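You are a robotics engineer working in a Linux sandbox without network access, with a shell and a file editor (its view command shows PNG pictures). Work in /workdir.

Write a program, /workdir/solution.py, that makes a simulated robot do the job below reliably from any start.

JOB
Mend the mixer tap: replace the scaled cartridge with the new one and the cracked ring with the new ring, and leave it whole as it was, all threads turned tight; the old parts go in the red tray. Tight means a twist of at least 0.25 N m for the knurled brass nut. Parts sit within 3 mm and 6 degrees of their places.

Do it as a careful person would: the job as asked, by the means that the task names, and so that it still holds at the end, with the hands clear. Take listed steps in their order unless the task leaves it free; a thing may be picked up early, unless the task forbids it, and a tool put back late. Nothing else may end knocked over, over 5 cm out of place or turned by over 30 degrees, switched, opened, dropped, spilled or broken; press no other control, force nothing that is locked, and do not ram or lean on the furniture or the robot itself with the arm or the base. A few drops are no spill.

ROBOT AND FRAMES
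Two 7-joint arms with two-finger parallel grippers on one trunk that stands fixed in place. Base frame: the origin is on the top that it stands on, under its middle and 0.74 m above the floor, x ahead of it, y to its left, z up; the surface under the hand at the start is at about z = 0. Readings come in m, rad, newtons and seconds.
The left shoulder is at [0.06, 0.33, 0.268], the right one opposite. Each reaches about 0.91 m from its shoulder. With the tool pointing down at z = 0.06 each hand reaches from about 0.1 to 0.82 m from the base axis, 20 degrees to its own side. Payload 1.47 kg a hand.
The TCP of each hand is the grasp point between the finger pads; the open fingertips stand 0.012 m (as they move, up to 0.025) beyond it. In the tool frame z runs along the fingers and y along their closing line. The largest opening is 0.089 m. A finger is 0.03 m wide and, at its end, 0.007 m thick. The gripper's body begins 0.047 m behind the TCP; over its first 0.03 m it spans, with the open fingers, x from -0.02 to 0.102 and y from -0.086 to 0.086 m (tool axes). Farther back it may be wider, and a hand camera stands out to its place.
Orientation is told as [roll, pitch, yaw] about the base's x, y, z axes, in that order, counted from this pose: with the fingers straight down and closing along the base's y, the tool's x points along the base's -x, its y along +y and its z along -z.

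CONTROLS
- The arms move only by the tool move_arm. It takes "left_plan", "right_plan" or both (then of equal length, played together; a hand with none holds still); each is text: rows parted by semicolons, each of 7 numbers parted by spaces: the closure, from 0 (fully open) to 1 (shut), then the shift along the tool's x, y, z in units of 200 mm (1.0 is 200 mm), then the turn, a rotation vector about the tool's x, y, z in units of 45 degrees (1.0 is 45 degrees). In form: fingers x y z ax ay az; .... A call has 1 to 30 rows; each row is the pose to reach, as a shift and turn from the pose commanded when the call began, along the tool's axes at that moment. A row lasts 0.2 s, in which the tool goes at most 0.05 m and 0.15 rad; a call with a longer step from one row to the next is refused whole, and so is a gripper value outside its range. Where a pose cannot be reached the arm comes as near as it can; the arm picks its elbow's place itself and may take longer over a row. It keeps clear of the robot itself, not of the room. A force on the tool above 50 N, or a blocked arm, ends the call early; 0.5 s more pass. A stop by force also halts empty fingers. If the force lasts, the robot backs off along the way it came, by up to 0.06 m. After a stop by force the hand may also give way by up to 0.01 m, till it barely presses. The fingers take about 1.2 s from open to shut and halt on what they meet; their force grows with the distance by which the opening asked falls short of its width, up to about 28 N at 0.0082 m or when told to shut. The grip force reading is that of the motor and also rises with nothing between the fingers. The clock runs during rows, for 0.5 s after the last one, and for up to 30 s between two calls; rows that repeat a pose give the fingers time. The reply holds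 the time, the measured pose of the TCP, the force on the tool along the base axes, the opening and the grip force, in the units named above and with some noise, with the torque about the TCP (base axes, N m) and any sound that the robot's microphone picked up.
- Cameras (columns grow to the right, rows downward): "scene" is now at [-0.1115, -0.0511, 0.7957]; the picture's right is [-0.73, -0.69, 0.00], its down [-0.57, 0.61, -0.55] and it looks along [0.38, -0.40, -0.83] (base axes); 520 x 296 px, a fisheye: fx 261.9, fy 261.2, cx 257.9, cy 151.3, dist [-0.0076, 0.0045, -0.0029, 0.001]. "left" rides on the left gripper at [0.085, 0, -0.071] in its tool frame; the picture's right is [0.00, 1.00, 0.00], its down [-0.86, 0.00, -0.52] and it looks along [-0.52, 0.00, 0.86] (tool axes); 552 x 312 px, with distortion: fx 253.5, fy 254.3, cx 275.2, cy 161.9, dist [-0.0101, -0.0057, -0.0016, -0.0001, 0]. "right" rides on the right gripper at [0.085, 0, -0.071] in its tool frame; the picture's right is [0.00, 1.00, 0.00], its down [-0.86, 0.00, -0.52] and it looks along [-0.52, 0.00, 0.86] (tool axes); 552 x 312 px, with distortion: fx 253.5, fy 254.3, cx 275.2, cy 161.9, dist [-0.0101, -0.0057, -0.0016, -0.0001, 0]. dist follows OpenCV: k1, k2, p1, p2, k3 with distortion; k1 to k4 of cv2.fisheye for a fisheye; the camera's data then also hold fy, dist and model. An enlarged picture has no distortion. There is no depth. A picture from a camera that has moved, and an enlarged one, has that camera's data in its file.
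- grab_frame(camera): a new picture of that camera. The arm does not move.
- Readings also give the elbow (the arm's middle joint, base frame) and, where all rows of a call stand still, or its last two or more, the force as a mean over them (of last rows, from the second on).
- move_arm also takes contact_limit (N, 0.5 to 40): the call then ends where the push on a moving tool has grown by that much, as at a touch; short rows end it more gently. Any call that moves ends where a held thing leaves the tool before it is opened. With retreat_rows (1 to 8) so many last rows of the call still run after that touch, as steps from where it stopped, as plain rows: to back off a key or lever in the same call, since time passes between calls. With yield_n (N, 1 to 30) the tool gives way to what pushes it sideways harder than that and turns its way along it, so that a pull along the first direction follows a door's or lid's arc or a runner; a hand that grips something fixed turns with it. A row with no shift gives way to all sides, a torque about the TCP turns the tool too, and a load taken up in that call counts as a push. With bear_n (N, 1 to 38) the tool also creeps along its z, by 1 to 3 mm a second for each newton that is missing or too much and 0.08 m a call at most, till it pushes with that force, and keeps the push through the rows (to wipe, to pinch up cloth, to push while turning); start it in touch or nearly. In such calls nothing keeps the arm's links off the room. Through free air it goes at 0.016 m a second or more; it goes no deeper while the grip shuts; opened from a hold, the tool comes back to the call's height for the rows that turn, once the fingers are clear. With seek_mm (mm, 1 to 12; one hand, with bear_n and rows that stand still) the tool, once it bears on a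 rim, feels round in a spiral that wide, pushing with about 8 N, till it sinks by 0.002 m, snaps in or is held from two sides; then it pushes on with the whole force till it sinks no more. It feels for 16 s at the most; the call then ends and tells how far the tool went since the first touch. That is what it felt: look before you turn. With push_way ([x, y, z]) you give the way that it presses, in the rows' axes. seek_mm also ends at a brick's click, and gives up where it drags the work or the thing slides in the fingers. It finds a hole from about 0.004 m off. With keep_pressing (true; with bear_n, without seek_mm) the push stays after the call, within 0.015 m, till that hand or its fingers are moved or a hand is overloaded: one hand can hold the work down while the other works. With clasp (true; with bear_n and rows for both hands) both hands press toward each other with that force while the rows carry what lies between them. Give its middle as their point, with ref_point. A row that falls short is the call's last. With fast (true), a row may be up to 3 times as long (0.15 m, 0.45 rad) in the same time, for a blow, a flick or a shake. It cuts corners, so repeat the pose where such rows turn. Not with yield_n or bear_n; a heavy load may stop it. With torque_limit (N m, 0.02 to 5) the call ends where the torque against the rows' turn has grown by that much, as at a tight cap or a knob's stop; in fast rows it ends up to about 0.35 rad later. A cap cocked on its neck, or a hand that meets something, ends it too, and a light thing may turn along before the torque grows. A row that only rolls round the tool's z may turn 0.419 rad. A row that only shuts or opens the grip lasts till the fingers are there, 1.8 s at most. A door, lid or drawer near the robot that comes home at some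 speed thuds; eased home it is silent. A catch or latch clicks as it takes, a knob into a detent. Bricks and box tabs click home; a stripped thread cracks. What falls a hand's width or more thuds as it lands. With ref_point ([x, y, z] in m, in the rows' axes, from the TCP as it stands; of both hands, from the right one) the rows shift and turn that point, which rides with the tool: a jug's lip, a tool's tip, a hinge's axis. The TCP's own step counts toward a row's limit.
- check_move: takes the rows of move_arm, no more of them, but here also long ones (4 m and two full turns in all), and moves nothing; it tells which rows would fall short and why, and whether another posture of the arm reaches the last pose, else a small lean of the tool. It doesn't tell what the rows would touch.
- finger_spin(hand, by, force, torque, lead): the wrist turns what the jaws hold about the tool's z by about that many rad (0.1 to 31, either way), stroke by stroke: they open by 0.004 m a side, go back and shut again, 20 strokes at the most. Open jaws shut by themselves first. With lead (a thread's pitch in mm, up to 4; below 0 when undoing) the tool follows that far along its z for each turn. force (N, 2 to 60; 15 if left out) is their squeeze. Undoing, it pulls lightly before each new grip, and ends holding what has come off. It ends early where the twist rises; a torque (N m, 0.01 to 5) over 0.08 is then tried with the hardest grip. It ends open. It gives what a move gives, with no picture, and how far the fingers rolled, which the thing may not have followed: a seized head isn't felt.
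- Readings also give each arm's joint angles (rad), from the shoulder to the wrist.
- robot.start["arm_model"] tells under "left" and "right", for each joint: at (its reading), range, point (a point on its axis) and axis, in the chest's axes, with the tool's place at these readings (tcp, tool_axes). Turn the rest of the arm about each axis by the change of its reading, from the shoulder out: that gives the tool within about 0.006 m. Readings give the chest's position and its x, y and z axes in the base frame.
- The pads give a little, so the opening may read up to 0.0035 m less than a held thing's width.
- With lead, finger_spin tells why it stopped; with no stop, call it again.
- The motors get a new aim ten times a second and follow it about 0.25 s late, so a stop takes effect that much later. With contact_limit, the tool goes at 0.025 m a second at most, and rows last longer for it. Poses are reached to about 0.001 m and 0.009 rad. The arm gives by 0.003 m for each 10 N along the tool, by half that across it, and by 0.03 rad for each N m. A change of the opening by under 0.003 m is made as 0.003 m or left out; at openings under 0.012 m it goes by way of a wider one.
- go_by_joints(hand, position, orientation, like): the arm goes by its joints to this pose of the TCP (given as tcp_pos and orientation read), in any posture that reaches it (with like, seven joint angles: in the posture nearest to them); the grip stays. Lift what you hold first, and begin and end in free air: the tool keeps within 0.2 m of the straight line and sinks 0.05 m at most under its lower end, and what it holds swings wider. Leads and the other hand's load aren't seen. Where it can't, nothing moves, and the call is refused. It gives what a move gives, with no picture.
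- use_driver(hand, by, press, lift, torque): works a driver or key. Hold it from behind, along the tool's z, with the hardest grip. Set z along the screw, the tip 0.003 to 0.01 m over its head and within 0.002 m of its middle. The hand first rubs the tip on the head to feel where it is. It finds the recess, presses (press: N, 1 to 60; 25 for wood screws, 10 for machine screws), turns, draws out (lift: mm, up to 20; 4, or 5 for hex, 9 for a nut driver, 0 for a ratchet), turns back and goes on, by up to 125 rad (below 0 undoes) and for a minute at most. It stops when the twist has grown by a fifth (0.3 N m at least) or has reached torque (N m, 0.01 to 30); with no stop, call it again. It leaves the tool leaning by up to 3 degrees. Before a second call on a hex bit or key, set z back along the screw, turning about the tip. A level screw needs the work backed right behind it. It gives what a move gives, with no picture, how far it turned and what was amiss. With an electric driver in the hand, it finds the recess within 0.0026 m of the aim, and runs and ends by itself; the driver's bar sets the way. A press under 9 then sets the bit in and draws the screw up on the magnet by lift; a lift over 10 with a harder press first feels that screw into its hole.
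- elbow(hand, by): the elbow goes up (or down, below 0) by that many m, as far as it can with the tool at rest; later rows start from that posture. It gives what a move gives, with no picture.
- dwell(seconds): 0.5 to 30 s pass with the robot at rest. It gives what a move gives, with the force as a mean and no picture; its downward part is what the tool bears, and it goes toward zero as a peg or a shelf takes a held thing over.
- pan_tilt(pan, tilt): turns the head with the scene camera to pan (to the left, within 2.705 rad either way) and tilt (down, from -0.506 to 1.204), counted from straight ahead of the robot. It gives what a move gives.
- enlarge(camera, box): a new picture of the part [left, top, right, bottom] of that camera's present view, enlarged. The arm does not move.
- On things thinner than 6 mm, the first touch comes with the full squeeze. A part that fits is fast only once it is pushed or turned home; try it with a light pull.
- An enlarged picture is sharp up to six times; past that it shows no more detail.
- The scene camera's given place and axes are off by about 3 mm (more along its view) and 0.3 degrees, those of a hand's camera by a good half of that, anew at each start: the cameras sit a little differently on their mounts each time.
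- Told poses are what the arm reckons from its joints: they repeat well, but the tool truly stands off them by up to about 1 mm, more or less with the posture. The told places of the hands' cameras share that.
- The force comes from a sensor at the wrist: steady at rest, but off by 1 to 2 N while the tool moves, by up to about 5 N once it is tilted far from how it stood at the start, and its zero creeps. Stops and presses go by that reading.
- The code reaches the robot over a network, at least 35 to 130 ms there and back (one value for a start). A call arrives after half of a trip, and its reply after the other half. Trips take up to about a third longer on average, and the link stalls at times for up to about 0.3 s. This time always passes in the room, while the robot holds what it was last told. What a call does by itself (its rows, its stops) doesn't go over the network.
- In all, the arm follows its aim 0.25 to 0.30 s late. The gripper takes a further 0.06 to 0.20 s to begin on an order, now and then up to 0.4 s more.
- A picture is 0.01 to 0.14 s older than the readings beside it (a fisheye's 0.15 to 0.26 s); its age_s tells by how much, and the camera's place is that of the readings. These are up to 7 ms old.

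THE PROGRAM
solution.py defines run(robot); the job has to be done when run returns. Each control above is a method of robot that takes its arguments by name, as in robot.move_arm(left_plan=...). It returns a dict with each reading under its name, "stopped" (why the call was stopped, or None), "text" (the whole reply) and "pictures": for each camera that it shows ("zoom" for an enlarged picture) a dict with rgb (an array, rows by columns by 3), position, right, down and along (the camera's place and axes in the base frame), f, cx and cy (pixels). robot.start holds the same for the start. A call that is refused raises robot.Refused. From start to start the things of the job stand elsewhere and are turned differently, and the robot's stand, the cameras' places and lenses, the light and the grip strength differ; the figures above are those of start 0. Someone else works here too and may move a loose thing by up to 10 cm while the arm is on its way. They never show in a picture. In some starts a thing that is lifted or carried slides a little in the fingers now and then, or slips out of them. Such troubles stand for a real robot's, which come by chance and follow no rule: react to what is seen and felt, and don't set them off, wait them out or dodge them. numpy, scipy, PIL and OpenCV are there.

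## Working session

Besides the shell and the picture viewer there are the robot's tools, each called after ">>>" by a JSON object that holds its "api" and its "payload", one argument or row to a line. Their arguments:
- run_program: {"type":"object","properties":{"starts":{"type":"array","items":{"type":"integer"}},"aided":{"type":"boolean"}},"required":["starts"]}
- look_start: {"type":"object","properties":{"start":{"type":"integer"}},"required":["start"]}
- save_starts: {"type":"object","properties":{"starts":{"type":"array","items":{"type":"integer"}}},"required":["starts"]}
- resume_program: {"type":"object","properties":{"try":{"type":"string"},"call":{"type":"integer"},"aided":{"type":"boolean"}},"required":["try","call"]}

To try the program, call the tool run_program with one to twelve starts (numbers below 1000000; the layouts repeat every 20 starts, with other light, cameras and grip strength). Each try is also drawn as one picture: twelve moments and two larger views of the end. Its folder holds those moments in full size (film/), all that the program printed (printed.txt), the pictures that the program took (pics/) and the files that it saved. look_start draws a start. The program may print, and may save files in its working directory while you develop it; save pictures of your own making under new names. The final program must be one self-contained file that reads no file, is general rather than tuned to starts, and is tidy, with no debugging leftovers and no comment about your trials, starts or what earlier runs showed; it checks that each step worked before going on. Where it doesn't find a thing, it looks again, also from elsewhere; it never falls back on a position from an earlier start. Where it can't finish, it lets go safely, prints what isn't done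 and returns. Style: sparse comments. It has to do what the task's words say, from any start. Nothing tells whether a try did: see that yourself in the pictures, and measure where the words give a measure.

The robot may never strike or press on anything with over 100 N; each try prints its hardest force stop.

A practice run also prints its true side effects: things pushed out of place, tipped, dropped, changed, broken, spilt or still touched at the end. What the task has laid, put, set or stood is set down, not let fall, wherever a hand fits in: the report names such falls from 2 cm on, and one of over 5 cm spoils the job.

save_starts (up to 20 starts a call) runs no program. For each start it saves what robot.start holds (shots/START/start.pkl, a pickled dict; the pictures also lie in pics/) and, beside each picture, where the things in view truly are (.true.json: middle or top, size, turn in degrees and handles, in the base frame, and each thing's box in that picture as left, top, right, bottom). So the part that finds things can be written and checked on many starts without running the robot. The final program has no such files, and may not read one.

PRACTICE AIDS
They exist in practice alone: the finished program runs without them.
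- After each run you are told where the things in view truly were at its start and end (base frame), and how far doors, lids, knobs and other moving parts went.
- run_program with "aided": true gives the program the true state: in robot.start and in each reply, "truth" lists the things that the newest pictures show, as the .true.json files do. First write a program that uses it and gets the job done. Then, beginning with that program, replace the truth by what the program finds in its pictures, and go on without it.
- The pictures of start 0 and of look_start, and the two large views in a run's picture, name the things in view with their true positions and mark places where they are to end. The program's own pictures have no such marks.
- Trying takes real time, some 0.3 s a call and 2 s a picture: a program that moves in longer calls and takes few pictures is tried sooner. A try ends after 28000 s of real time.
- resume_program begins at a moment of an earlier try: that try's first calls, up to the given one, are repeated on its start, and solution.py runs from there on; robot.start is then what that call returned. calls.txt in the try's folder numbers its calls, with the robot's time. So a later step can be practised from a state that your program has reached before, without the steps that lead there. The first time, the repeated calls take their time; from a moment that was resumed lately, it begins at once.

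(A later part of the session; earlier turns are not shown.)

```bash
cd /workdir; grep -n "search" -A9 runs/013_start8/log.txt | cut -c1-230 | head -40; echo; grep -n "push_on:new_cart" -A3 runs/013_start8/log.txt | cut -c1-260 | sed 's/push_on:new_cartridge\/offer//' ; tail -3 runs/013_start*/log.txt
```

```text
38:32 50.3 search:new_cartridge/travel l   [0.3538, 0.0986, 0.2355] [0.0, 0.005, -0.07] F [-0.1, 0.1, 0.0] M [-0.02, -0.02, 0.0] g 0.0888 0
39:33 54.9 search:new_cartridge/travel l   [0.411, 0.2623, 0.2346] [0.0, -0.002, 2.623] F [0.1, 0.0, 0.0] M [0.0, 0.01, 0.0] g 0.0888 0
40:34 56.1 search:new_cartridge/travel l   [0.4206, 0.286, 0.2348] [0.0, -0.001, 3.025] F [0.0, -0.2, -0.1] M [0.03, -0.01, -0.01] g 0.0888 0
41:35 57.3 search:new_cartridge/travel l   [0.4205, 0.2859, 0.2348] [0.0, -0.002, 3.021] F [0.0, -0.2, -0.2] M [0.03, 0.0, -0.01] g 0.0888 0
42:36 pic 13 search:new_cartridge left
43:37 pic 14 search/measure:new_cartridge zoom
44-       fit barrel_outline (426.5 315.5 4.0 y0.0 s0.00) -> (425.5 314.5 4.0 y0.0 s0.44)
45-       fit cartridge_outline (425.5 314.5 4.0 y0.0 s0.44) -> (425.5 314.5 4.0 y-8.6 s0.32)
46-       fit cartridge_outline (425.5 314.5 4.0 y-8.6 s0.32) -> (425.5 314.6 4.0 y-8.6 s0.32)
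47:38 61.0 search:new_ring/travel l   [0.4205, 0.2859, 0.2348] [0.0, -0.002, 3.021] F [0.1, 0.0, -0.2] M [0.01, 0.01, -0.01] g 0.0888 0
48:39 pic 15 search:new_ring left
49:40 pic 16 search/measure:new_ring zoom
50-       fit ring_outline (447.5 248.0 4.0 y0.0 s0.00) -> (447.0 247.9 4.0 y0.0 s0.45)
51-41 65.3 take_off:lever/sight_tap/travel l   [0.3503, 0.0972, 0.2353] [-0.005, 0.0, 2.152] F [-0.2, 0.2, 0.0] M [-0.03, -0.04, -0.01] g 0.0888 0
52-42 66.5 take_off:lever/sight_tap/travel l   [0.3512, 0.0969, 0.2011] [-0.004, 0.002, 2.154] F [-0.3, 0.2, 0.0] M [-0.03, -0.05, -0.01] g 0.0888 0
53-43 pic 17 take_off/sight_tap/measure_tap/measure:lever zoom
54-       find_dots  (351.5 97.0 133.0 y-56.4 s0.00) -> (351.2 97.1 133.0 y-55.9 s1.00)
55-44 67.8 take_off/take:lever/travel l   [0.351, 0.0972, 0.1965] [0.003, -0.002, 2.166] F [-0.1, 0.1, 0.0] M [-0.01, -0.03, 0.01] g 0.0599 0
56-45 68.8 take_off/take:lever l   [0.3509, 0.0972, 0.1966] [0.003, -0.002, 2.166] F [-0.2, 0.0, 0.0] M [0.01, -0.03, 0.0] g 0.0599 0
57-46 69.8 take_off/take:lever l   [0.3508, 0.0972, 0.1965] [-0.004, 0.004, 2.166] F [-0.1, 0.0, -0.1] M [0.01, -0.02, 0.0] g 0.0599 0
58-47 70.8 take_off/take:lever l   [0.352, 0.0971, 0.1954] [0.003, -0.001, 2.166] F [-0.2, -0.1, -0.1] M [0.01, -0.03, -0.01] g 0.0599 0
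--
294:196 374.1 push_on/offer/bring/fetch/locate/search:new_ring/travel l   [0.4465, 0.2484, 0.2358] [-0.004, 0.009, 1.834] F [-0.2, 0.2, 0.1] M [-0.03, -0.03, -0.02] g 0.05 0
295:197 376.7 push_on/offer/bring/fetch/locate/search:new_ring/travel l   [0.4269, 0.253, 0.235] [0.0, 0.0, 2.934] F [-0.3, 0.4, 0.0] M [-0.07, -0.05, -0.01] g 0.0888 0
296:198 377.9 push_on/offer/bring/fetch/locate/search:new_ring/travel l   [0.4269, 0.2529, 0.2352] [0.0, 0.0, 2.932] F [-0.2, 0.3, 0.1] M [-0.05, -0.03, -0.01] g 0.0888 0
297:199 pic 43 push_on/offer/bring/fetch/locate/search:new_ring left
298:200 pic 44 push_on/offer/bring/fetch/locate/search/measure:new_ring zoom
299-       fit ring_outline (419.7 295.9 4.0 y0.0 s0.00) -> (420.3 295.5 4.0 y0.0 s0.47)
300-201 381.5 push_on/offer/bring/fetch/locate:new_ring/travel l   [0.4204, 0.2959, 0.235] [0.001, 0.0, -2.878] F [-0.1, 0.1, -0.1] M [-0.01, -0.02, -0.02] g 0.05 0
301-202 383.1 push_on/offer/bring/fetch/locate:new_ring/travel l   [0.42, 0.295, 0.115] [0.001, 0.0, -2.88] F [-0.3, 0.3, -0.1] M [-0.04, -0.05, -0.02] g 0.05 0
302-203 pic 45 push_on/offer/bring/fetch/locate/measure:new_ring zoom
303-       fit ring_outline (420.3 295.5 4.0 y0.0 s0.47) -> (420.5 295.4 4.0 y0.0 s0.46)
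304-204 384.7 push_on/offer/bring/fetch/take:new_ring/travel l   [0.4202, 0.2952, 0.047] [0.002, 0.0, -2.882] F [-0.5, 0.2, -0.1] M [-0.03, -0.09, -0.01] g 0.05 0
305-205 385.7 push_on/offer/bring/fetch/take:new_ring l   [0.4203, 0.2953, 0.0471] [0.002, 0.0, -2.88] F [-0.4, 0.2, -0.1] M [-0.03, -0.07, -0.01] g 0.05 0
306-206 387.3 push_on/offer/bring/fetch/take:new_ring l  {'contact_limit': 6} [0.4205, 0.2955, 0.0297] [0.002, 0.0, -2.882] F [-0.5, 0.0, 0.0] M [0.0, -0.07, -0.01] g 0.05 0
307-207 pic 46 push_on/offer/bring/fetch/take/measure:new_ring zoom

274:182 357.6 push_on:new_cartridge l  {'bear_n': 30} [0.35, 0.0992, 0.1547] [0.002, 0.0, 0.639] F [-9.4, 6.9, 29.3] M [0.39, 0.43, -0.06] g 0.0097 28
275-      TRUTH new cartridge [0.347, 0.101, 0.117] -144.0 3 [0.083, 0.151]
276:183 359.9 push_on:new_cartridge/let_go l   [0.3496, 0.0996, 0.155] [0.014, -0.002, 0.639] F [-0.4, 0.4, -0.1] M [-0.06, -0.05, -0.01] g 0.0313 0
277-      TRUTH new cartridge [0.347, 0.101, 0.117] -144.0 2 [0.083, 0.151]
278-184 361.0 push_on/offer/bring/fetch/locate:new_ring/travel l   [0.3477, 0.1005, 0.2213] [-0.009, 0.002, 0.637] F [-0.2, 0.3, -0.3] M [-0.04, -0.03, -0.02] g 0.0313 0
279-185 363.4 push_on/offer/bring/fetch/locate:new_ring/travel l   [0.4457, 0.2491, 0.2253] [0.004, 0.009, 1.838] F [-0.4, 0.3, -0.1] M [-0.05, -0.06, -0.01] g 0.05 0tail: option used in invalid context -- 3
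```

```bash
cd /workdir && wc -l dev/p*.py dev/spy.py && cat dev/p1.py
```

```text
  245 dev/p1.py
  209 dev/p2.py
  137 dev/p3.py
  453 dev/p4.py
   65 dev/plan.py
   58 dev/spy.py
 1167 total
"""Mends the mixer tap: strips it, swaps the cartridge and the ring, and builds it up again."""
from dataclasses import dataclass
from typing import Callable

import cv2
import numpy as np
from scipy import ndimage as ndi
from scipy.optimize import least_squares
from scipy.spatial.transform import Rotation

PI = np.pi
DOWN = np.diag([-1.0, 1.0, -1.0])
FULL_GAP = 0.0889


class Trouble(Exception):
    """A step could not be done."""


# ---------------------------------------------------------------- geometry

def unit(angle):
    return np.array([np.cos(angle), np.sin(angle)])


def bearing(v):
    return np.arctan2(v[1], v[0])


def wrap(angle):
    return (angle + PI) % (2 * PI) - PI


def about_z(angle):
    return Rotation.from_euler("z", angle).as_matrix()


def pointing_down(yaw, pitch=0.0):
    return Rotation.from_euler("yz", [pitch, yaw]).as_matrix() @ DOWN


def yaw_of(R):
    return np.arctan2(-R[0, 1], R[1, 1])


def grid(*axes):
    return np.stack(np.meshgrid(*axes, indexing="ij"), -1)


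def steps(half, step):
    n = np.ceil(half / step - 1e-9)
    return np.arange(-n, n + 1) * step


# ---------------------------------------------------------------- pictures

class View:
    """A picture of a hand camera; `fix` corrects the camera's shift and turn on its mount."""

    def __init__(self, picture, fix=np.zeros(6)):
        self.picture = picture
        axes = np.array([picture["right"], picture["down"], picture["along"]], float).T
        self.place = np.array(picture["position"], float) + axes @ fix[:3]
        self.axes = axes @ Rotation.from_rotvec(fix[3:]).as_matrix()
        self.f = np.array([picture["f"], picture.get("fy", picture["f"])])
        self.middle = np.array([picture["cx"], picture["cy"]])
        self.dist = np.array(picture.get("dist", np.zeros(5)), float)
        self._edges = None

    def distort(self, q):
        k1, k2, p1, p2, k3 = self.dist
        if not self.dist.any():
            return q
        x, y = q[..., 0], q[..., 1]
        r = np.minimum(x * x + y * y, 2.5)
        gain = 1 + r * (k1 + r * (k2 + r * k3))
        return np.stack([x * gain + 2 * p1 * x * y + p2 * (r + 2 * x * x),
                         y * gain + 2 * p2 * x * y + p1 * (r + 2 * y * y)], -1)

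    def pixel(self, points):
        q = (np.asarray(points) - self.place) @ self.axes
        return self.distort(q[..., :2] / np.maximum(q[..., 2:], 1e-3)) * self.f + self.middle

    def point(self, pixel, z):
        """Where the pixel's ray meets the level z."""
        seen = (np.asarray(pixel, float) - self.middle) / self.f
        q = seen.copy()
        for _ in range(4):
            q += seen - self.distort(q)
        ray = self.axes @ [*q, 1]
        return (self.place + ray * (z - self.place[2]) / ray[2])[:2]

    def sample(self, image, points):
        uv = self.pixel(points).astype(np.float32)
        inside = ((uv > 0) & (uv < np.array(image.shape[1::-1]) - 1)).all(-1)
        return cv2.remap(image, uv[..., 0], uv[..., 1], cv2.INTER_LINEAR), inside

    def level(self, image, xy, z):
        return self.sample(image, np.dstack([xy, np.full(xy.shape[:2], z)]))

    def log_rgb(self, blur):
        return cv2.GaussianBlur(np.log(self.picture["rgb"].astype(np.float32) + 20), (0, 0), blur)

    def fingers(self):
        """The pixels that the open fingers may cover."""
        rows, columns = self.picture["rgb"].shape[:2]
        q = (grid(np.arange(rows), np.arange(columns))[..., ::-1] - self.middle) / self.f
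        x, y = np.abs(q[..., 0]), q[..., 1]
        return (y > 0.14) & (x > 0.33) & (x < 0.42 + y)

    def edges(self):
        """Thin edges as vectors of twice the gradient's angle, about 1 long where clear."""
        if self._edges is None:
            image = self.log_rgb(1.1)
            gx, gy = cv2.Sobel(image, -1, 1, 0), cv2.Sobel(image, -1, 0, 1)
            xx, yy, xy = (gx * gx).sum(2), (gy * gy).sum(2), (gx * gy).sum(2)
            power = xx + yy
            ridge = (power / (cv2.dilate(power, np.ones((3, 3))) + 1e-9)) ** 1.5
            weight = ridge / (power + 6 * np.median(power) + 1e-4)
            self._edges = np.dstack([xx - yy, 2 * xy]) * weight[..., None]
        return self._edges


# Outlines are rows of a point (m) and a tangent, drawn in mm from the middle of a part's foot
# for a camera at `eye` in the part's frame.

def arc(r, z, middle=0.0, half=180, centre=(0, 0), squash=1.0):
    t = middle + np.radians(np.linspace(-half, half, max(5, int(half * r / 25))))
    points = np.c_[centre[0] + r * np.cos(t), centre[1] + squash * r * np.sin(t), 0 * t + z]
    return np.c_[points / 1000, -np.sin(t), squash * np.cos(t), 0 * t]


def line(a, b):
    way = np.subtract(b, a)
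    points = np.linspace(a, b, max(4, int(np.linalg.norm(way) / 0.8)))
    return np.c_[points / 1000, np.tile(way / np.linalg.norm(way), (len(points), 1))]


def flanks(r, z0, z1, eye):
    spread = np.arccos(min(1.0, r / np.hypot(*eye[:2])))
    feet = [r * unit(bearing(eye) + side * spread) for side in (-1, 1)]
    return np.vstack([line([*foot, z0], [*foot, z1]) for foot in feet])


def block(x0, x1, y0, y1, z0, z1, eye):
    corners = np.array([[x0, y0], [x1, y0], [x1, y1], [x0, y1]])
    lines = []
    for a, b in zip(corners, np.roll(corners, -1, 0)):
        lines.append(line([*a, z1], [*b, z1]))
        outward = unit(bearing(b - a) - PI / 2)
        if outward @ unit(bearing(eye[:2] - a)) > 0.25:
            lines += [line([*a, z0], [*b, z0]), line([*a, z0], [*a, z1]), line([*b, z0], [*b, z1])]
    return np.vstack(lines)


def lever_outline(eye):
    dots = [arc(5.65, 24, centre=(0, y), squash=0.485) for y in (-3.25, 3.25)]
    return np.vstack(2 * dots + [arc(19, 0, bearing(eye), 60), flanks(19, 2, 18, eye)])


def cover_outline(eye):
    return np.vstack([arc(9, 36), arc(9, 36), arc(27, 0, bearing(eye), 55), flanks(27, 2, 22, eye)])


def nut_outline(eye):
    near = bearing(eye)
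    return np.vstack([arc(11, 26), arc(11, 26), arc(22.75, 25.6, near + PI, 110),
                      arc(23, 0.5, near, 55)])


def ring_outline(eye):
    near = bearing(eye)
    return np.vstack([arc(17, 8), arc(11.45, 8), arc(10.5, 7.05), arc(17, 0, near, 55)])


def neck_outline(eye):
    near = bearing(eye)
    return np.vstack([arc(9, 44, near, 70), arc(10, 43, near, 130), arc(10, 34, near, 80),
                      arc(14.4, 34, near, 130)])


def barrel_outline(eye):
    return np.vstack([neck_outline(eye), flanks(15, 3, 32, eye), arc(15, 1.5, bearing(eye), 60)])


def keys_outline(eye):
    lug = block(-3, 3, -18.3, -15, 23, 28.7, eye)
    return np.vstack([block(-4.5, 4.5, -4.5, 4.5, 44, 65.8, eye), lug, lug])


def stem_outline(eye):
    return np.vstack([neck_outline(eye), keys_outline(eye)])


def cartridge_outline(eye):
    return np.vstack([barrel_outline(eye), keys_outline(eye)])


def collar_outline(eye):
    near = bearing(eye)
    cheeks = [line([x, -14.9, 0], [x, -18.4, 0]) for x in (-4.1, 4.1)]
    return np.vstack(3 * cheeks + [arc(16.65, 0, PI / 2, 165), arc(18, 0, PI / 2, 165)])


def support(view, field, outline, yaw, places):
    """How well edges bear out the outline at each of the places, from 0 to about 0.7."""
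    R = about_z(yaw)
    points, middle = outline[:, :3] @ R.T, places.mean(0)
    way = view.pixel(points + middle + 1e-4 * outline[:, 3:] @ R.T) - view.pixel(points + middle)
    along = unit(2 * bearing(way.T)).T
    scores = []
    for some in np.array_split(places, 1 + len(places) // 2000):
        found, inside = view.sample(field, some[:, None] + points)
        scores.append(-((found * along).sum(-1) * inside).mean(1))
    return np.concatenate(scores)


@dataclass
class Pose:
    place: np.ndarray
    yaw: float = 0.0
    score: float = 0.0

    @property
    def xy(self):
        return self.place[:2]


def fit(view, draw, guess, span, turn=0.0, step=0.0006):
    """The best pose of an outline within `span` and `turn` of the guess, coarse to fine."""
    place, yaw, span = np.array(guess.place, float), guess.yaw, np.array(span, float)
    pixels = view.f[0] / np.linalg.norm(place - view.place)
    while True:
        blur = max(0.7, 0.5 * step * pixels)
        field = cv2.GaussianBlur(view.edges(), (0, 0), blur) * (1.25 * blur)
        places = place + grid(*[steps(half, step) for half in span]).reshape(-1, 3)
        yaws = yaw + steps(turn, step / 0.012)
        scores = np.array([support(view, field, draw(1000 * (view.place - place) @ about_z(y)), y, places)
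                           for y in yaws])
        i, j = np.unravel_index(scores.argmax(), scores.shape)
        place, yaw = places[j], yaws[i]
        if step < 1e-4:
            return Pose(place, yaw, scores[i, j])
        span, turn = np.minimum(span, 2.2 * step), min(turn, 1.5 * step / 0.012)
        step /= 2.6
```

```bash
cd /workdir && cat dev/p2.py dev/p3.py
```

```text
def peaks(scores, places, count, apart):
    """The best places that lie at least `apart` from each other."""
    scores, places, found = scores.ravel().copy(), places.reshape(scores.size, -1), []
    for _ in range(count):
        k = scores.argmax()
        found.append((scores[k], places[k]))
        scores[np.linalg.norm(places - places[k], axis=1) < apart] = -np.inf
    return found


def tints(view, blur):
    """Log colour of a whole picture with the table's cast taken out."""
    image = view.log_rgb(blur)
    image -= image.mean(2, keepdims=True)
    return image - np.median(image[:len(image) * 6 // 10].reshape(-1, 3), 0)


def dot_hints(view, z, count):
    """Places at the level z where a red spot lies beside a blue one."""
    r, g, b = np.moveaxis(tints(view, 0.7), 2, 0)
    red, blue = [c - ndi.median_filter(c, 15)
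                 for c in (r - (g + b) / 2, b - (r + g) / 2)]
    near = np.ones((7, 7), np.uint8)
    score = cv2.GaussianBlur(np.minimum(cv2.dilate(red, near), cv2.dilate(blue, near)), (0, 0), 1.5)
    pixels = grid(*map(np.arange, score.shape))[..., ::-1]
    return [(s, view.point(pixel, z)) for s, pixel in peaks(score, pixels, count, 15)]


def find_dots(view, guess, reach):
    """The lever's pose from the red and the blue dot on its top, or None."""
    cell, z = 0.0002, guess.place[2] + 0.024
    xy = guess.xy + grid(steps(reach, cell), steps(reach, cell))
    image, inside = view.level(view.picture["rgb"].astype(np.float32), xy, z)
    if inside.mean() < 0.1:
        return None
    image = cv2.GaussianBlur(image, (0, 0), 1)
    image /= np.median(image[inside] / (image[inside].mean(1, keepdims=True) + 1), 0) + 1e-3
    r, g, b = np.moveaxis(image, 2, 0)
    spots = []
    for strength in (r - np.maximum(g, b), b - np.maximum(r, g)):
        strength = strength * inside
        nearby = ndi.maximum_filter(ndi.uniform_filter(strength, 11), 31)
        labels, count = ndi.label(ndi.binary_fill_holes(strength > np.maximum(0.45 * nearby, 12)))
        areas = np.bincount(labels.ravel()) * cell ** 2
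        spots.append([xy[labels == k] for k in range(1, count + 1) if 32e-6 < areas[k] < 62e-6])
    for red in spots[0]:
        for blue in spots[1]:
            across = red.mean(0) - blue.mean(0)
            spread, axes = np.linalg.eigh(np.cov(red.T) + np.cov(blue.T))
            along = axes[:, 1] @ unit(bearing(across) - PI / 2)
            if 0.0054 < np.linalg.norm(across) < 0.0076 and abs(along) > 0.97 and spread[1] > 2.5 * spread[0]:
                middle = (red.mean(0) + blue.mean(0)) / 2
                return Pose(np.r_[middle, guess.place[2]], bearing(axes[:, 1] * along), 1.0)
    return None


# ---------------------------------------------------------------- the table

CELL = 0.004
CELLS = grid(np.arange(-0.1, 0.72, CELL), np.arange(-0.96, 0.72, CELL))
TRAY = np.array([0.08, 0.06])
TRAY_FLOOR = 0.004


def local(pose, xy):
    return (xy - pose.xy) @ about_z(pose.yaw)[:2, :2]


def outside(pose, xy, half, shift=(0, 0)):
    """How far points lie outside a rectangle that rides on the pose; below 0 within it."""
    return (np.abs(local(pose, xy) - shift) - half).max(-1)


def from_above(views, feature, z):
    """Each cell's least value among the views that show it; NaN where none does."""
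    least = np.full(CELLS.shape[:2], np.nan, np.float32)
    for view in views:
        image = feature(view).astype(np.float32)
        fingers = ndi.binary_dilation(view.fingers(), iterations=6)
        image[fingers] = np.nan
        values, inside = view.level(image, CELLS, z)
        least = np.fmin(least, np.where(inside, values, np.nan))
    return least


def redness(view):
    r, g, b = np.moveaxis(tints(view, 1), 2, 0)
    return np.clip((r - np.maximum(g, b) - 0.15) / 0.2, 0, 1)


def warmth(view):
    r, g, b = np.moveaxis(tints(view, 1.5), 2, 0)
    return np.clip(((r + g) / 2 - b) / 0.1, -0.6, 1.3) * (np.abs(r - g) < 0.15)


def busyness(view):
    image = view.log_rgb(1)
    slope = np.sqrt((cv2.Sobel(image, -1, 1, 0) ** 2 + cv2.Sobel(image, -1, 0, 1) ** 2).mean(2)) / 8
    sharp = (slope > max(0.022, 3.5 * np.median(slope))).astype(np.uint8)
    return cv2.morphologyEx(sharp, cv2.MORPH_CLOSE, cv2.getStructuringElement(cv2.MORPH_ELLIPSE, (13, 13)))


def best_contrast(values, inner, outer, yaws, allowed=True):
    """The pose at which the seen values under `inner` exceed those under `outer` the most."""
    seen = np.isfinite(values).astype(np.float32)
    values = np.nan_to_num(values)
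    offsets = grid(steps(0.25, CELL), steps(0.25, CELL))
    best = Pose(np.zeros(3), 0.0, -np.inf)
    for yaw in yaws:
        means, enough = [], allowed
        for region in (inner, outer):
            kernel = region(local(Pose(np.zeros(3), yaw), offsets)).astype(np.float32)
            kernel /= kernel.sum()
            total, share = [cv2.filter2D(a, -1, kernel, borderType=cv2.BORDER_CONSTANT)
                            for a in (values, seen)]
            means.append(total / (0.9 * share + 0.1))
            enough = enough & (share > 0.45)
        scores = np.where(enough, means[0] - means[1], -np.inf)
        k = np.unravel_index(scores.argmax(), scores.shape)
        if scores[k] > best.score:
            best = Pose(np.r_[CELLS[k], 0], yaw, scores[k])
    return best


def find_tray(values, least):
    def band(a, b):
        return lambda q: np.abs((np.abs(q) - TRAY).max(-1) - (a + b) / 2) < (b - a) / 2
    tray = best_contrast(values, band(-0.022, 0), band(0, 0.016), np.radians(np.arange(0, 180, 4)))
    return tray if tray.score > least else None


def find_leaflet(values):
    """The middle of the leaflet's front edge, with yaw pointing to its back."""
    def strip(a, b):
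        return lambda q: (q[..., 0] > a) & (q[..., 0] < b) & (np.abs(q[..., 1]) < 0.21)

    def around(q):
        beside = (np.abs(q[..., 0] - 0.01) < 0.03) & (np.abs(np.abs(q[..., 1]) - 0.235) < 0.025)
        return strip(-0.025, 0)(q) | beside

    edge = best_contrast(values, strip(0, 0.08), around, np.radians(np.arange(-30, 31, 2)),
                         CELLS[..., 0] < 0.64)
    return edge if edge.score > 0.6 else None


class Table:
    """What stands on the table, as far as the hand has to keep clear of it."""

    def __init__(self, views):
        red, warm = from_above(views, redness, 0.02), from_above(views, warmth, 0.006)
        busy = from_above(views, busyness, 0)
        self.red_tray, self.parts_tray = find_tray(red, 0.6), find_tray(warm, 0.35)
        self.taken = np.isnan(busy) | (busy > 0.5)
        printed = np.where(ndi.binary_dilation(red > 0.3, iterations=5), 0 * busy, warm + busy)
        if self.parts_tray:
            printed[outside(self.parts_tray, CELLS, TRAY) < 0.01] = 0
        self.leaflet = find_leaflet(printed)
        self.tap = None

    def floor(self, xy):
        within = [tray and outside(tray, xy, TRAY) < 0 for tray in (self.red_tray, self.parts_tray)]
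        return TRAY_FLOOR if any(within) else 0.0

    def heights(self, parts):
        height = np.zeros(CELLS.shape[:2])

        def raise_to(cells, z):
            np.maximum(height, np.where(cells, z, 0), out=height)

        for post, r in (((0.06, 0.33), 0.08), ((0.06, -0.33), 0.08), ((-0.05, 0), 0.1)):
            raise_to(np.linalg.norm(CELLS - post, axis=-1) < r, 0.5)
        for tray, rim in ((self.red_tray, 0.025), (self.parts_tray, 0.011)):
            if tray:
                raise_to(np.abs(outside(tray, CELLS, TRAY) + 0.002) < 0.005, rim)
        if self.leaflet:
            behind = local(self.leaflet, CELLS)[..., 0]
            raise_to(outside(self.leaflet, CELLS, (0.11, 0.23), (0.1, 0)) < 0,
                     np.minimum(0.27, 0.02 + 2 * behind))
        if self.tap:
            raise_to(outside(self.tap, CELLS, (0.085, 0.06), (0.04, 0)) < 0, 0.012)
            raise_to(outside(self.tap, CELLS, (0.09, 0.014), (0.085, 0)) < 0, 0.085)
            raise_to(np.linalg.norm(CELLS - self.tap.xy, axis=-1) < 0.029, 0.097)
        for part in parts:
            for a, r in part.footprint:
                middle = part.pose.xy + a * unit(part.pose.yaw)
                raise_to(np.linalg.norm(CELLS - middle, axis=-1) < r, part.pose.place[2] + part.height)
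        return height


def hand_discs(z, gap):
    """The hand from above as discs: ahead, to the left, radius, and how low they reach."""
    tips = [(a, side * (gap / 2 + 0.005), 0.007, z - 0.025) for a in (-0.01, 0, 0.01) for side in (-1, 1)]
    fingers = [(0, side * (gap / 2 + 0.014), 0.018, z) for side in (-1, 1)]
    knuckles = [(0, side * 0.05, 0.04, z + 0.03) for side in (-1, 1)]
    return tips + fingers + knuckles + [(-0.07, 0, 0.04, z + 0.04), (0, 0, 0.075, z + 0.1)]


def room(height, discs, xy, yaws):
    """The least distance between the discs and anything as high as they, by yaw and place."""
    least = np.full((len(yaws), len(xy)), 0.06)
    for z in {disc[3] for disc in discs}:
        free = ndi.distance_transform_edt(height < max(z - 0.004, 0.006)) * CELL
        for ahead, left, r, _ in (disc for disc in discs if disc[3] == z):
            for k, yaw in enumerate(yaws):
                cell = (xy + ahead * unit(yaw) + left * unit(yaw + PI / 2) - CELLS[0, 0]) / CELL
                least[k] = np.minimum(least[k], ndi.map_coordinates(free, cell.T, order=1, mode="nearest") - r)
    return least


# ---------------------------------------------------------------- the arms

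CRUISE = 0.235


class Arm:
    def __init__(self, robot, hand):
        self.robot, self.hand = robot, hand
        self.side = 1 if hand == "left" else -1
        self.shoulder = np.array([0.06, 0.33 * self.side])
        self.closure = 0.0
        self.fix, self.calibrated = np.zeros(6), False
        self.take_over(robot.start)
        self.lens = robot.start["pictures"][hand]
        camera = View(self.lens)
        self.mount = self.R.T @ (camera.place - self.place), self.R.T @ camera.axes

    def take_over(self, reply):
        self.reply = reply
        self.place, self.R = self.tcp, self.axes

    def reading(self, name):
        return np.array(self.reply[f"{self.hand}_{name}"], float)

    @property
    def tcp(self):
        return self.reading("tcp_pos")

    @property
    def axes(self):
        return Rotation.from_euler("xyz", self.reading("orientation")).as_matrix() @ DOWN

    @property
    def yaw(self):
        return yaw_of(self.R)

    @property
    def gap(self):
        return float(self.reading("finger_gap"))

    @property
    def push(self):
        return self.reading("contact_force")[2]

    def distance(self, xy):
        return np.linalg.norm(xy - self.shoulder, axis=-1)

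    def azimuth(self, place):
        return bearing((np.asarray(place)[..., :2] - self.shoulder).T)

    def ease(self, xy, yaw):
        """How far the wrist stays from its end stop, where the camera faces the shoulder."""
        return np.abs(wrap(yaw - self.azimuth(xy)))

    def winding(self, place, yaw):
        """How far the wrist has to turn for the pose, without passing its end stop."""
        wound = PI + self.side * self.reading("joint angles")[6]
        wound += wrap(self.yaw - self.azimuth(self.place) - wound)
        return (yaw - self.azimuth(place)) % (2 * PI) - wound

    def go(self, *places, yaw=None, pitch=0.0, gap=None, step=0.045, rest=1, **options):
        """Moves in straight lines through the places; returns whether the move was stopped."""
        corners = np.array([self.place, *places], float)
        marks = np.cumsum(np.r_[0, np.linalg.norm(np.diff(corners, axis=0), axis=1) + 1e-6])
        share = np.linspace(0, 1, 300)
        path = np.array([np.interp(share * marks[-1], marks, axis) for axis in corners.T]).T
        turn, lean = 0 * share, np.zeros(3)
        if yaw is not None:
            turn = share * self.winding(path[-1], yaw) + np.unwrap(self.azimuth(path)) - self.azimuth(path[0])
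            rest_of_turn = self.R.T @ about_z(-turn[-1]) @ pointing_down(yaw, pitch)
            lean = Rotation.from_matrix(rest_of_turn).as_rotvec()
        if gap is not None:
            self.closure = float(np.clip(1 - gap / FULL_GAP, 0, 1))
        angle = np.abs(np.diff(turn)) + np.linalg.norm(lean) * share[1]
        rows = np.cumsum(np.r_[0, np.maximum(marks[-1] * share[1] / step, angle / 0.135) + 1e-9])
        ends = np.r_[np.linspace(0, rows[-1], int(np.ceil(rows[-1])) + 1)[1:], np.full(rest, rows[-1])]
        poses = [(np.array([np.interp(end, rows, axis) for axis in path.T]),
                  about_z(np.interp(end, rows, turn)) @ self.R
                  @ Rotation.from_rotvec(np.interp(end, rows, share) * lean).as_matrix()) for end in ends]
        size = 30 if np.abs(turn).max() < 2.4 else 20
        return any(self.play(poses[k:k + size], options) for k in range(0, len(poses), size))

    def play(self, poses, options):
        rows = [[self.closure, *(self.R.T @ (place - self.place) / 0.2),
                 *(Rotation.from_matrix(self.R.T @ R).as_rotvec() / (PI / 4))] for place, R in poses]
        plan = ";".join(" ".join(f"{value:.5f}" for value in row) for row in rows)
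        self.reply = self.robot.move_arm(**{self.hand + "_plan": plan}, **options)
        self.place, self.R = poses[-1]
        short = "out of reach" in self.reply["text"]
        if short or self.reply["stopped"] or "bear_n" in options or "yield_n" in options:
            self.take_over(self.reply)
        elif np.linalg.norm(self.reading("contact_force")) < 2:
            slack = Rotation.from_matrix(self.R.T @ self.axes).as_rotvec()
            self.place = self.place + 0.4 * (self.tcp - self.place)
            self.R = self.R @ Rotation.from_rotvec(0.4 * slack).as_matrix()
        if short:
            raise Trouble(f"the {self.hand} hand cannot reach {np.round(poses[-1][0], 2)}")
        return bool(self.reply["stopped"])

    def go_to_height(self, z, **options):
        return self.go([*self.place[:2], z], **options)

    def aim(self, place, yaw):
        """Goes to the pose and takes out what the arm falls short of it."""
        self.go(place, yaw=yaw)
        for _ in range(2):
            if np.linalg.norm((self.tcp - place)[:2]) > 0.0003:
                self.take_over(self.reply)
                self.go(place, yaw=yaw)

    def spin(self, **options):
        self.take_over(self.robot.finger_spin(hand=self.hand, **options))
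        return self.reply["stopped"] or ""

    def heard(self, sound):
        return any(line.startswith("heard") and sound in line for line in self.reply["text"].split("\n"))

    def frame(self):
        return View(self.robot.grab_frame(camera=self.hand)["pictures"][self.hand], self.fix)

    def close_up(self, foot, radius, height):
        """An enlarged picture of an upright cylinder of space, or None if that is out of view."""
        right, down, along = (self.axes @ self.mount[1]).T
        whole = View(dict(self.lens, position=self.tcp + self.axes @ self.mount[0],
                          right=right, down=down, along=along), self.fix)
        rim = radius * unit(np.arange(12) * PI / 6).T
        pixels = whole.pixel([foot + [*xy, z] for xy in rim for z in (0, height)])
        size = self.lens["rgb"].shape[1::-1]
        low, high = np.clip(pixels.min(0), 0, size), np.clip(pixels.max(0), 0, size)
        if (high - low).min() < 8:
            return None
        half = np.maximum((high - low) / 2, 46)
        middle = np.clip((low + high) / 2, half, size - half)
        box = [int(v) for v in (*(middle - half), *(middle + half))]
        return View(self.robot.enlarge(camera=self.hand, box=box)["pictures"]["zoom"], self.fix)
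```

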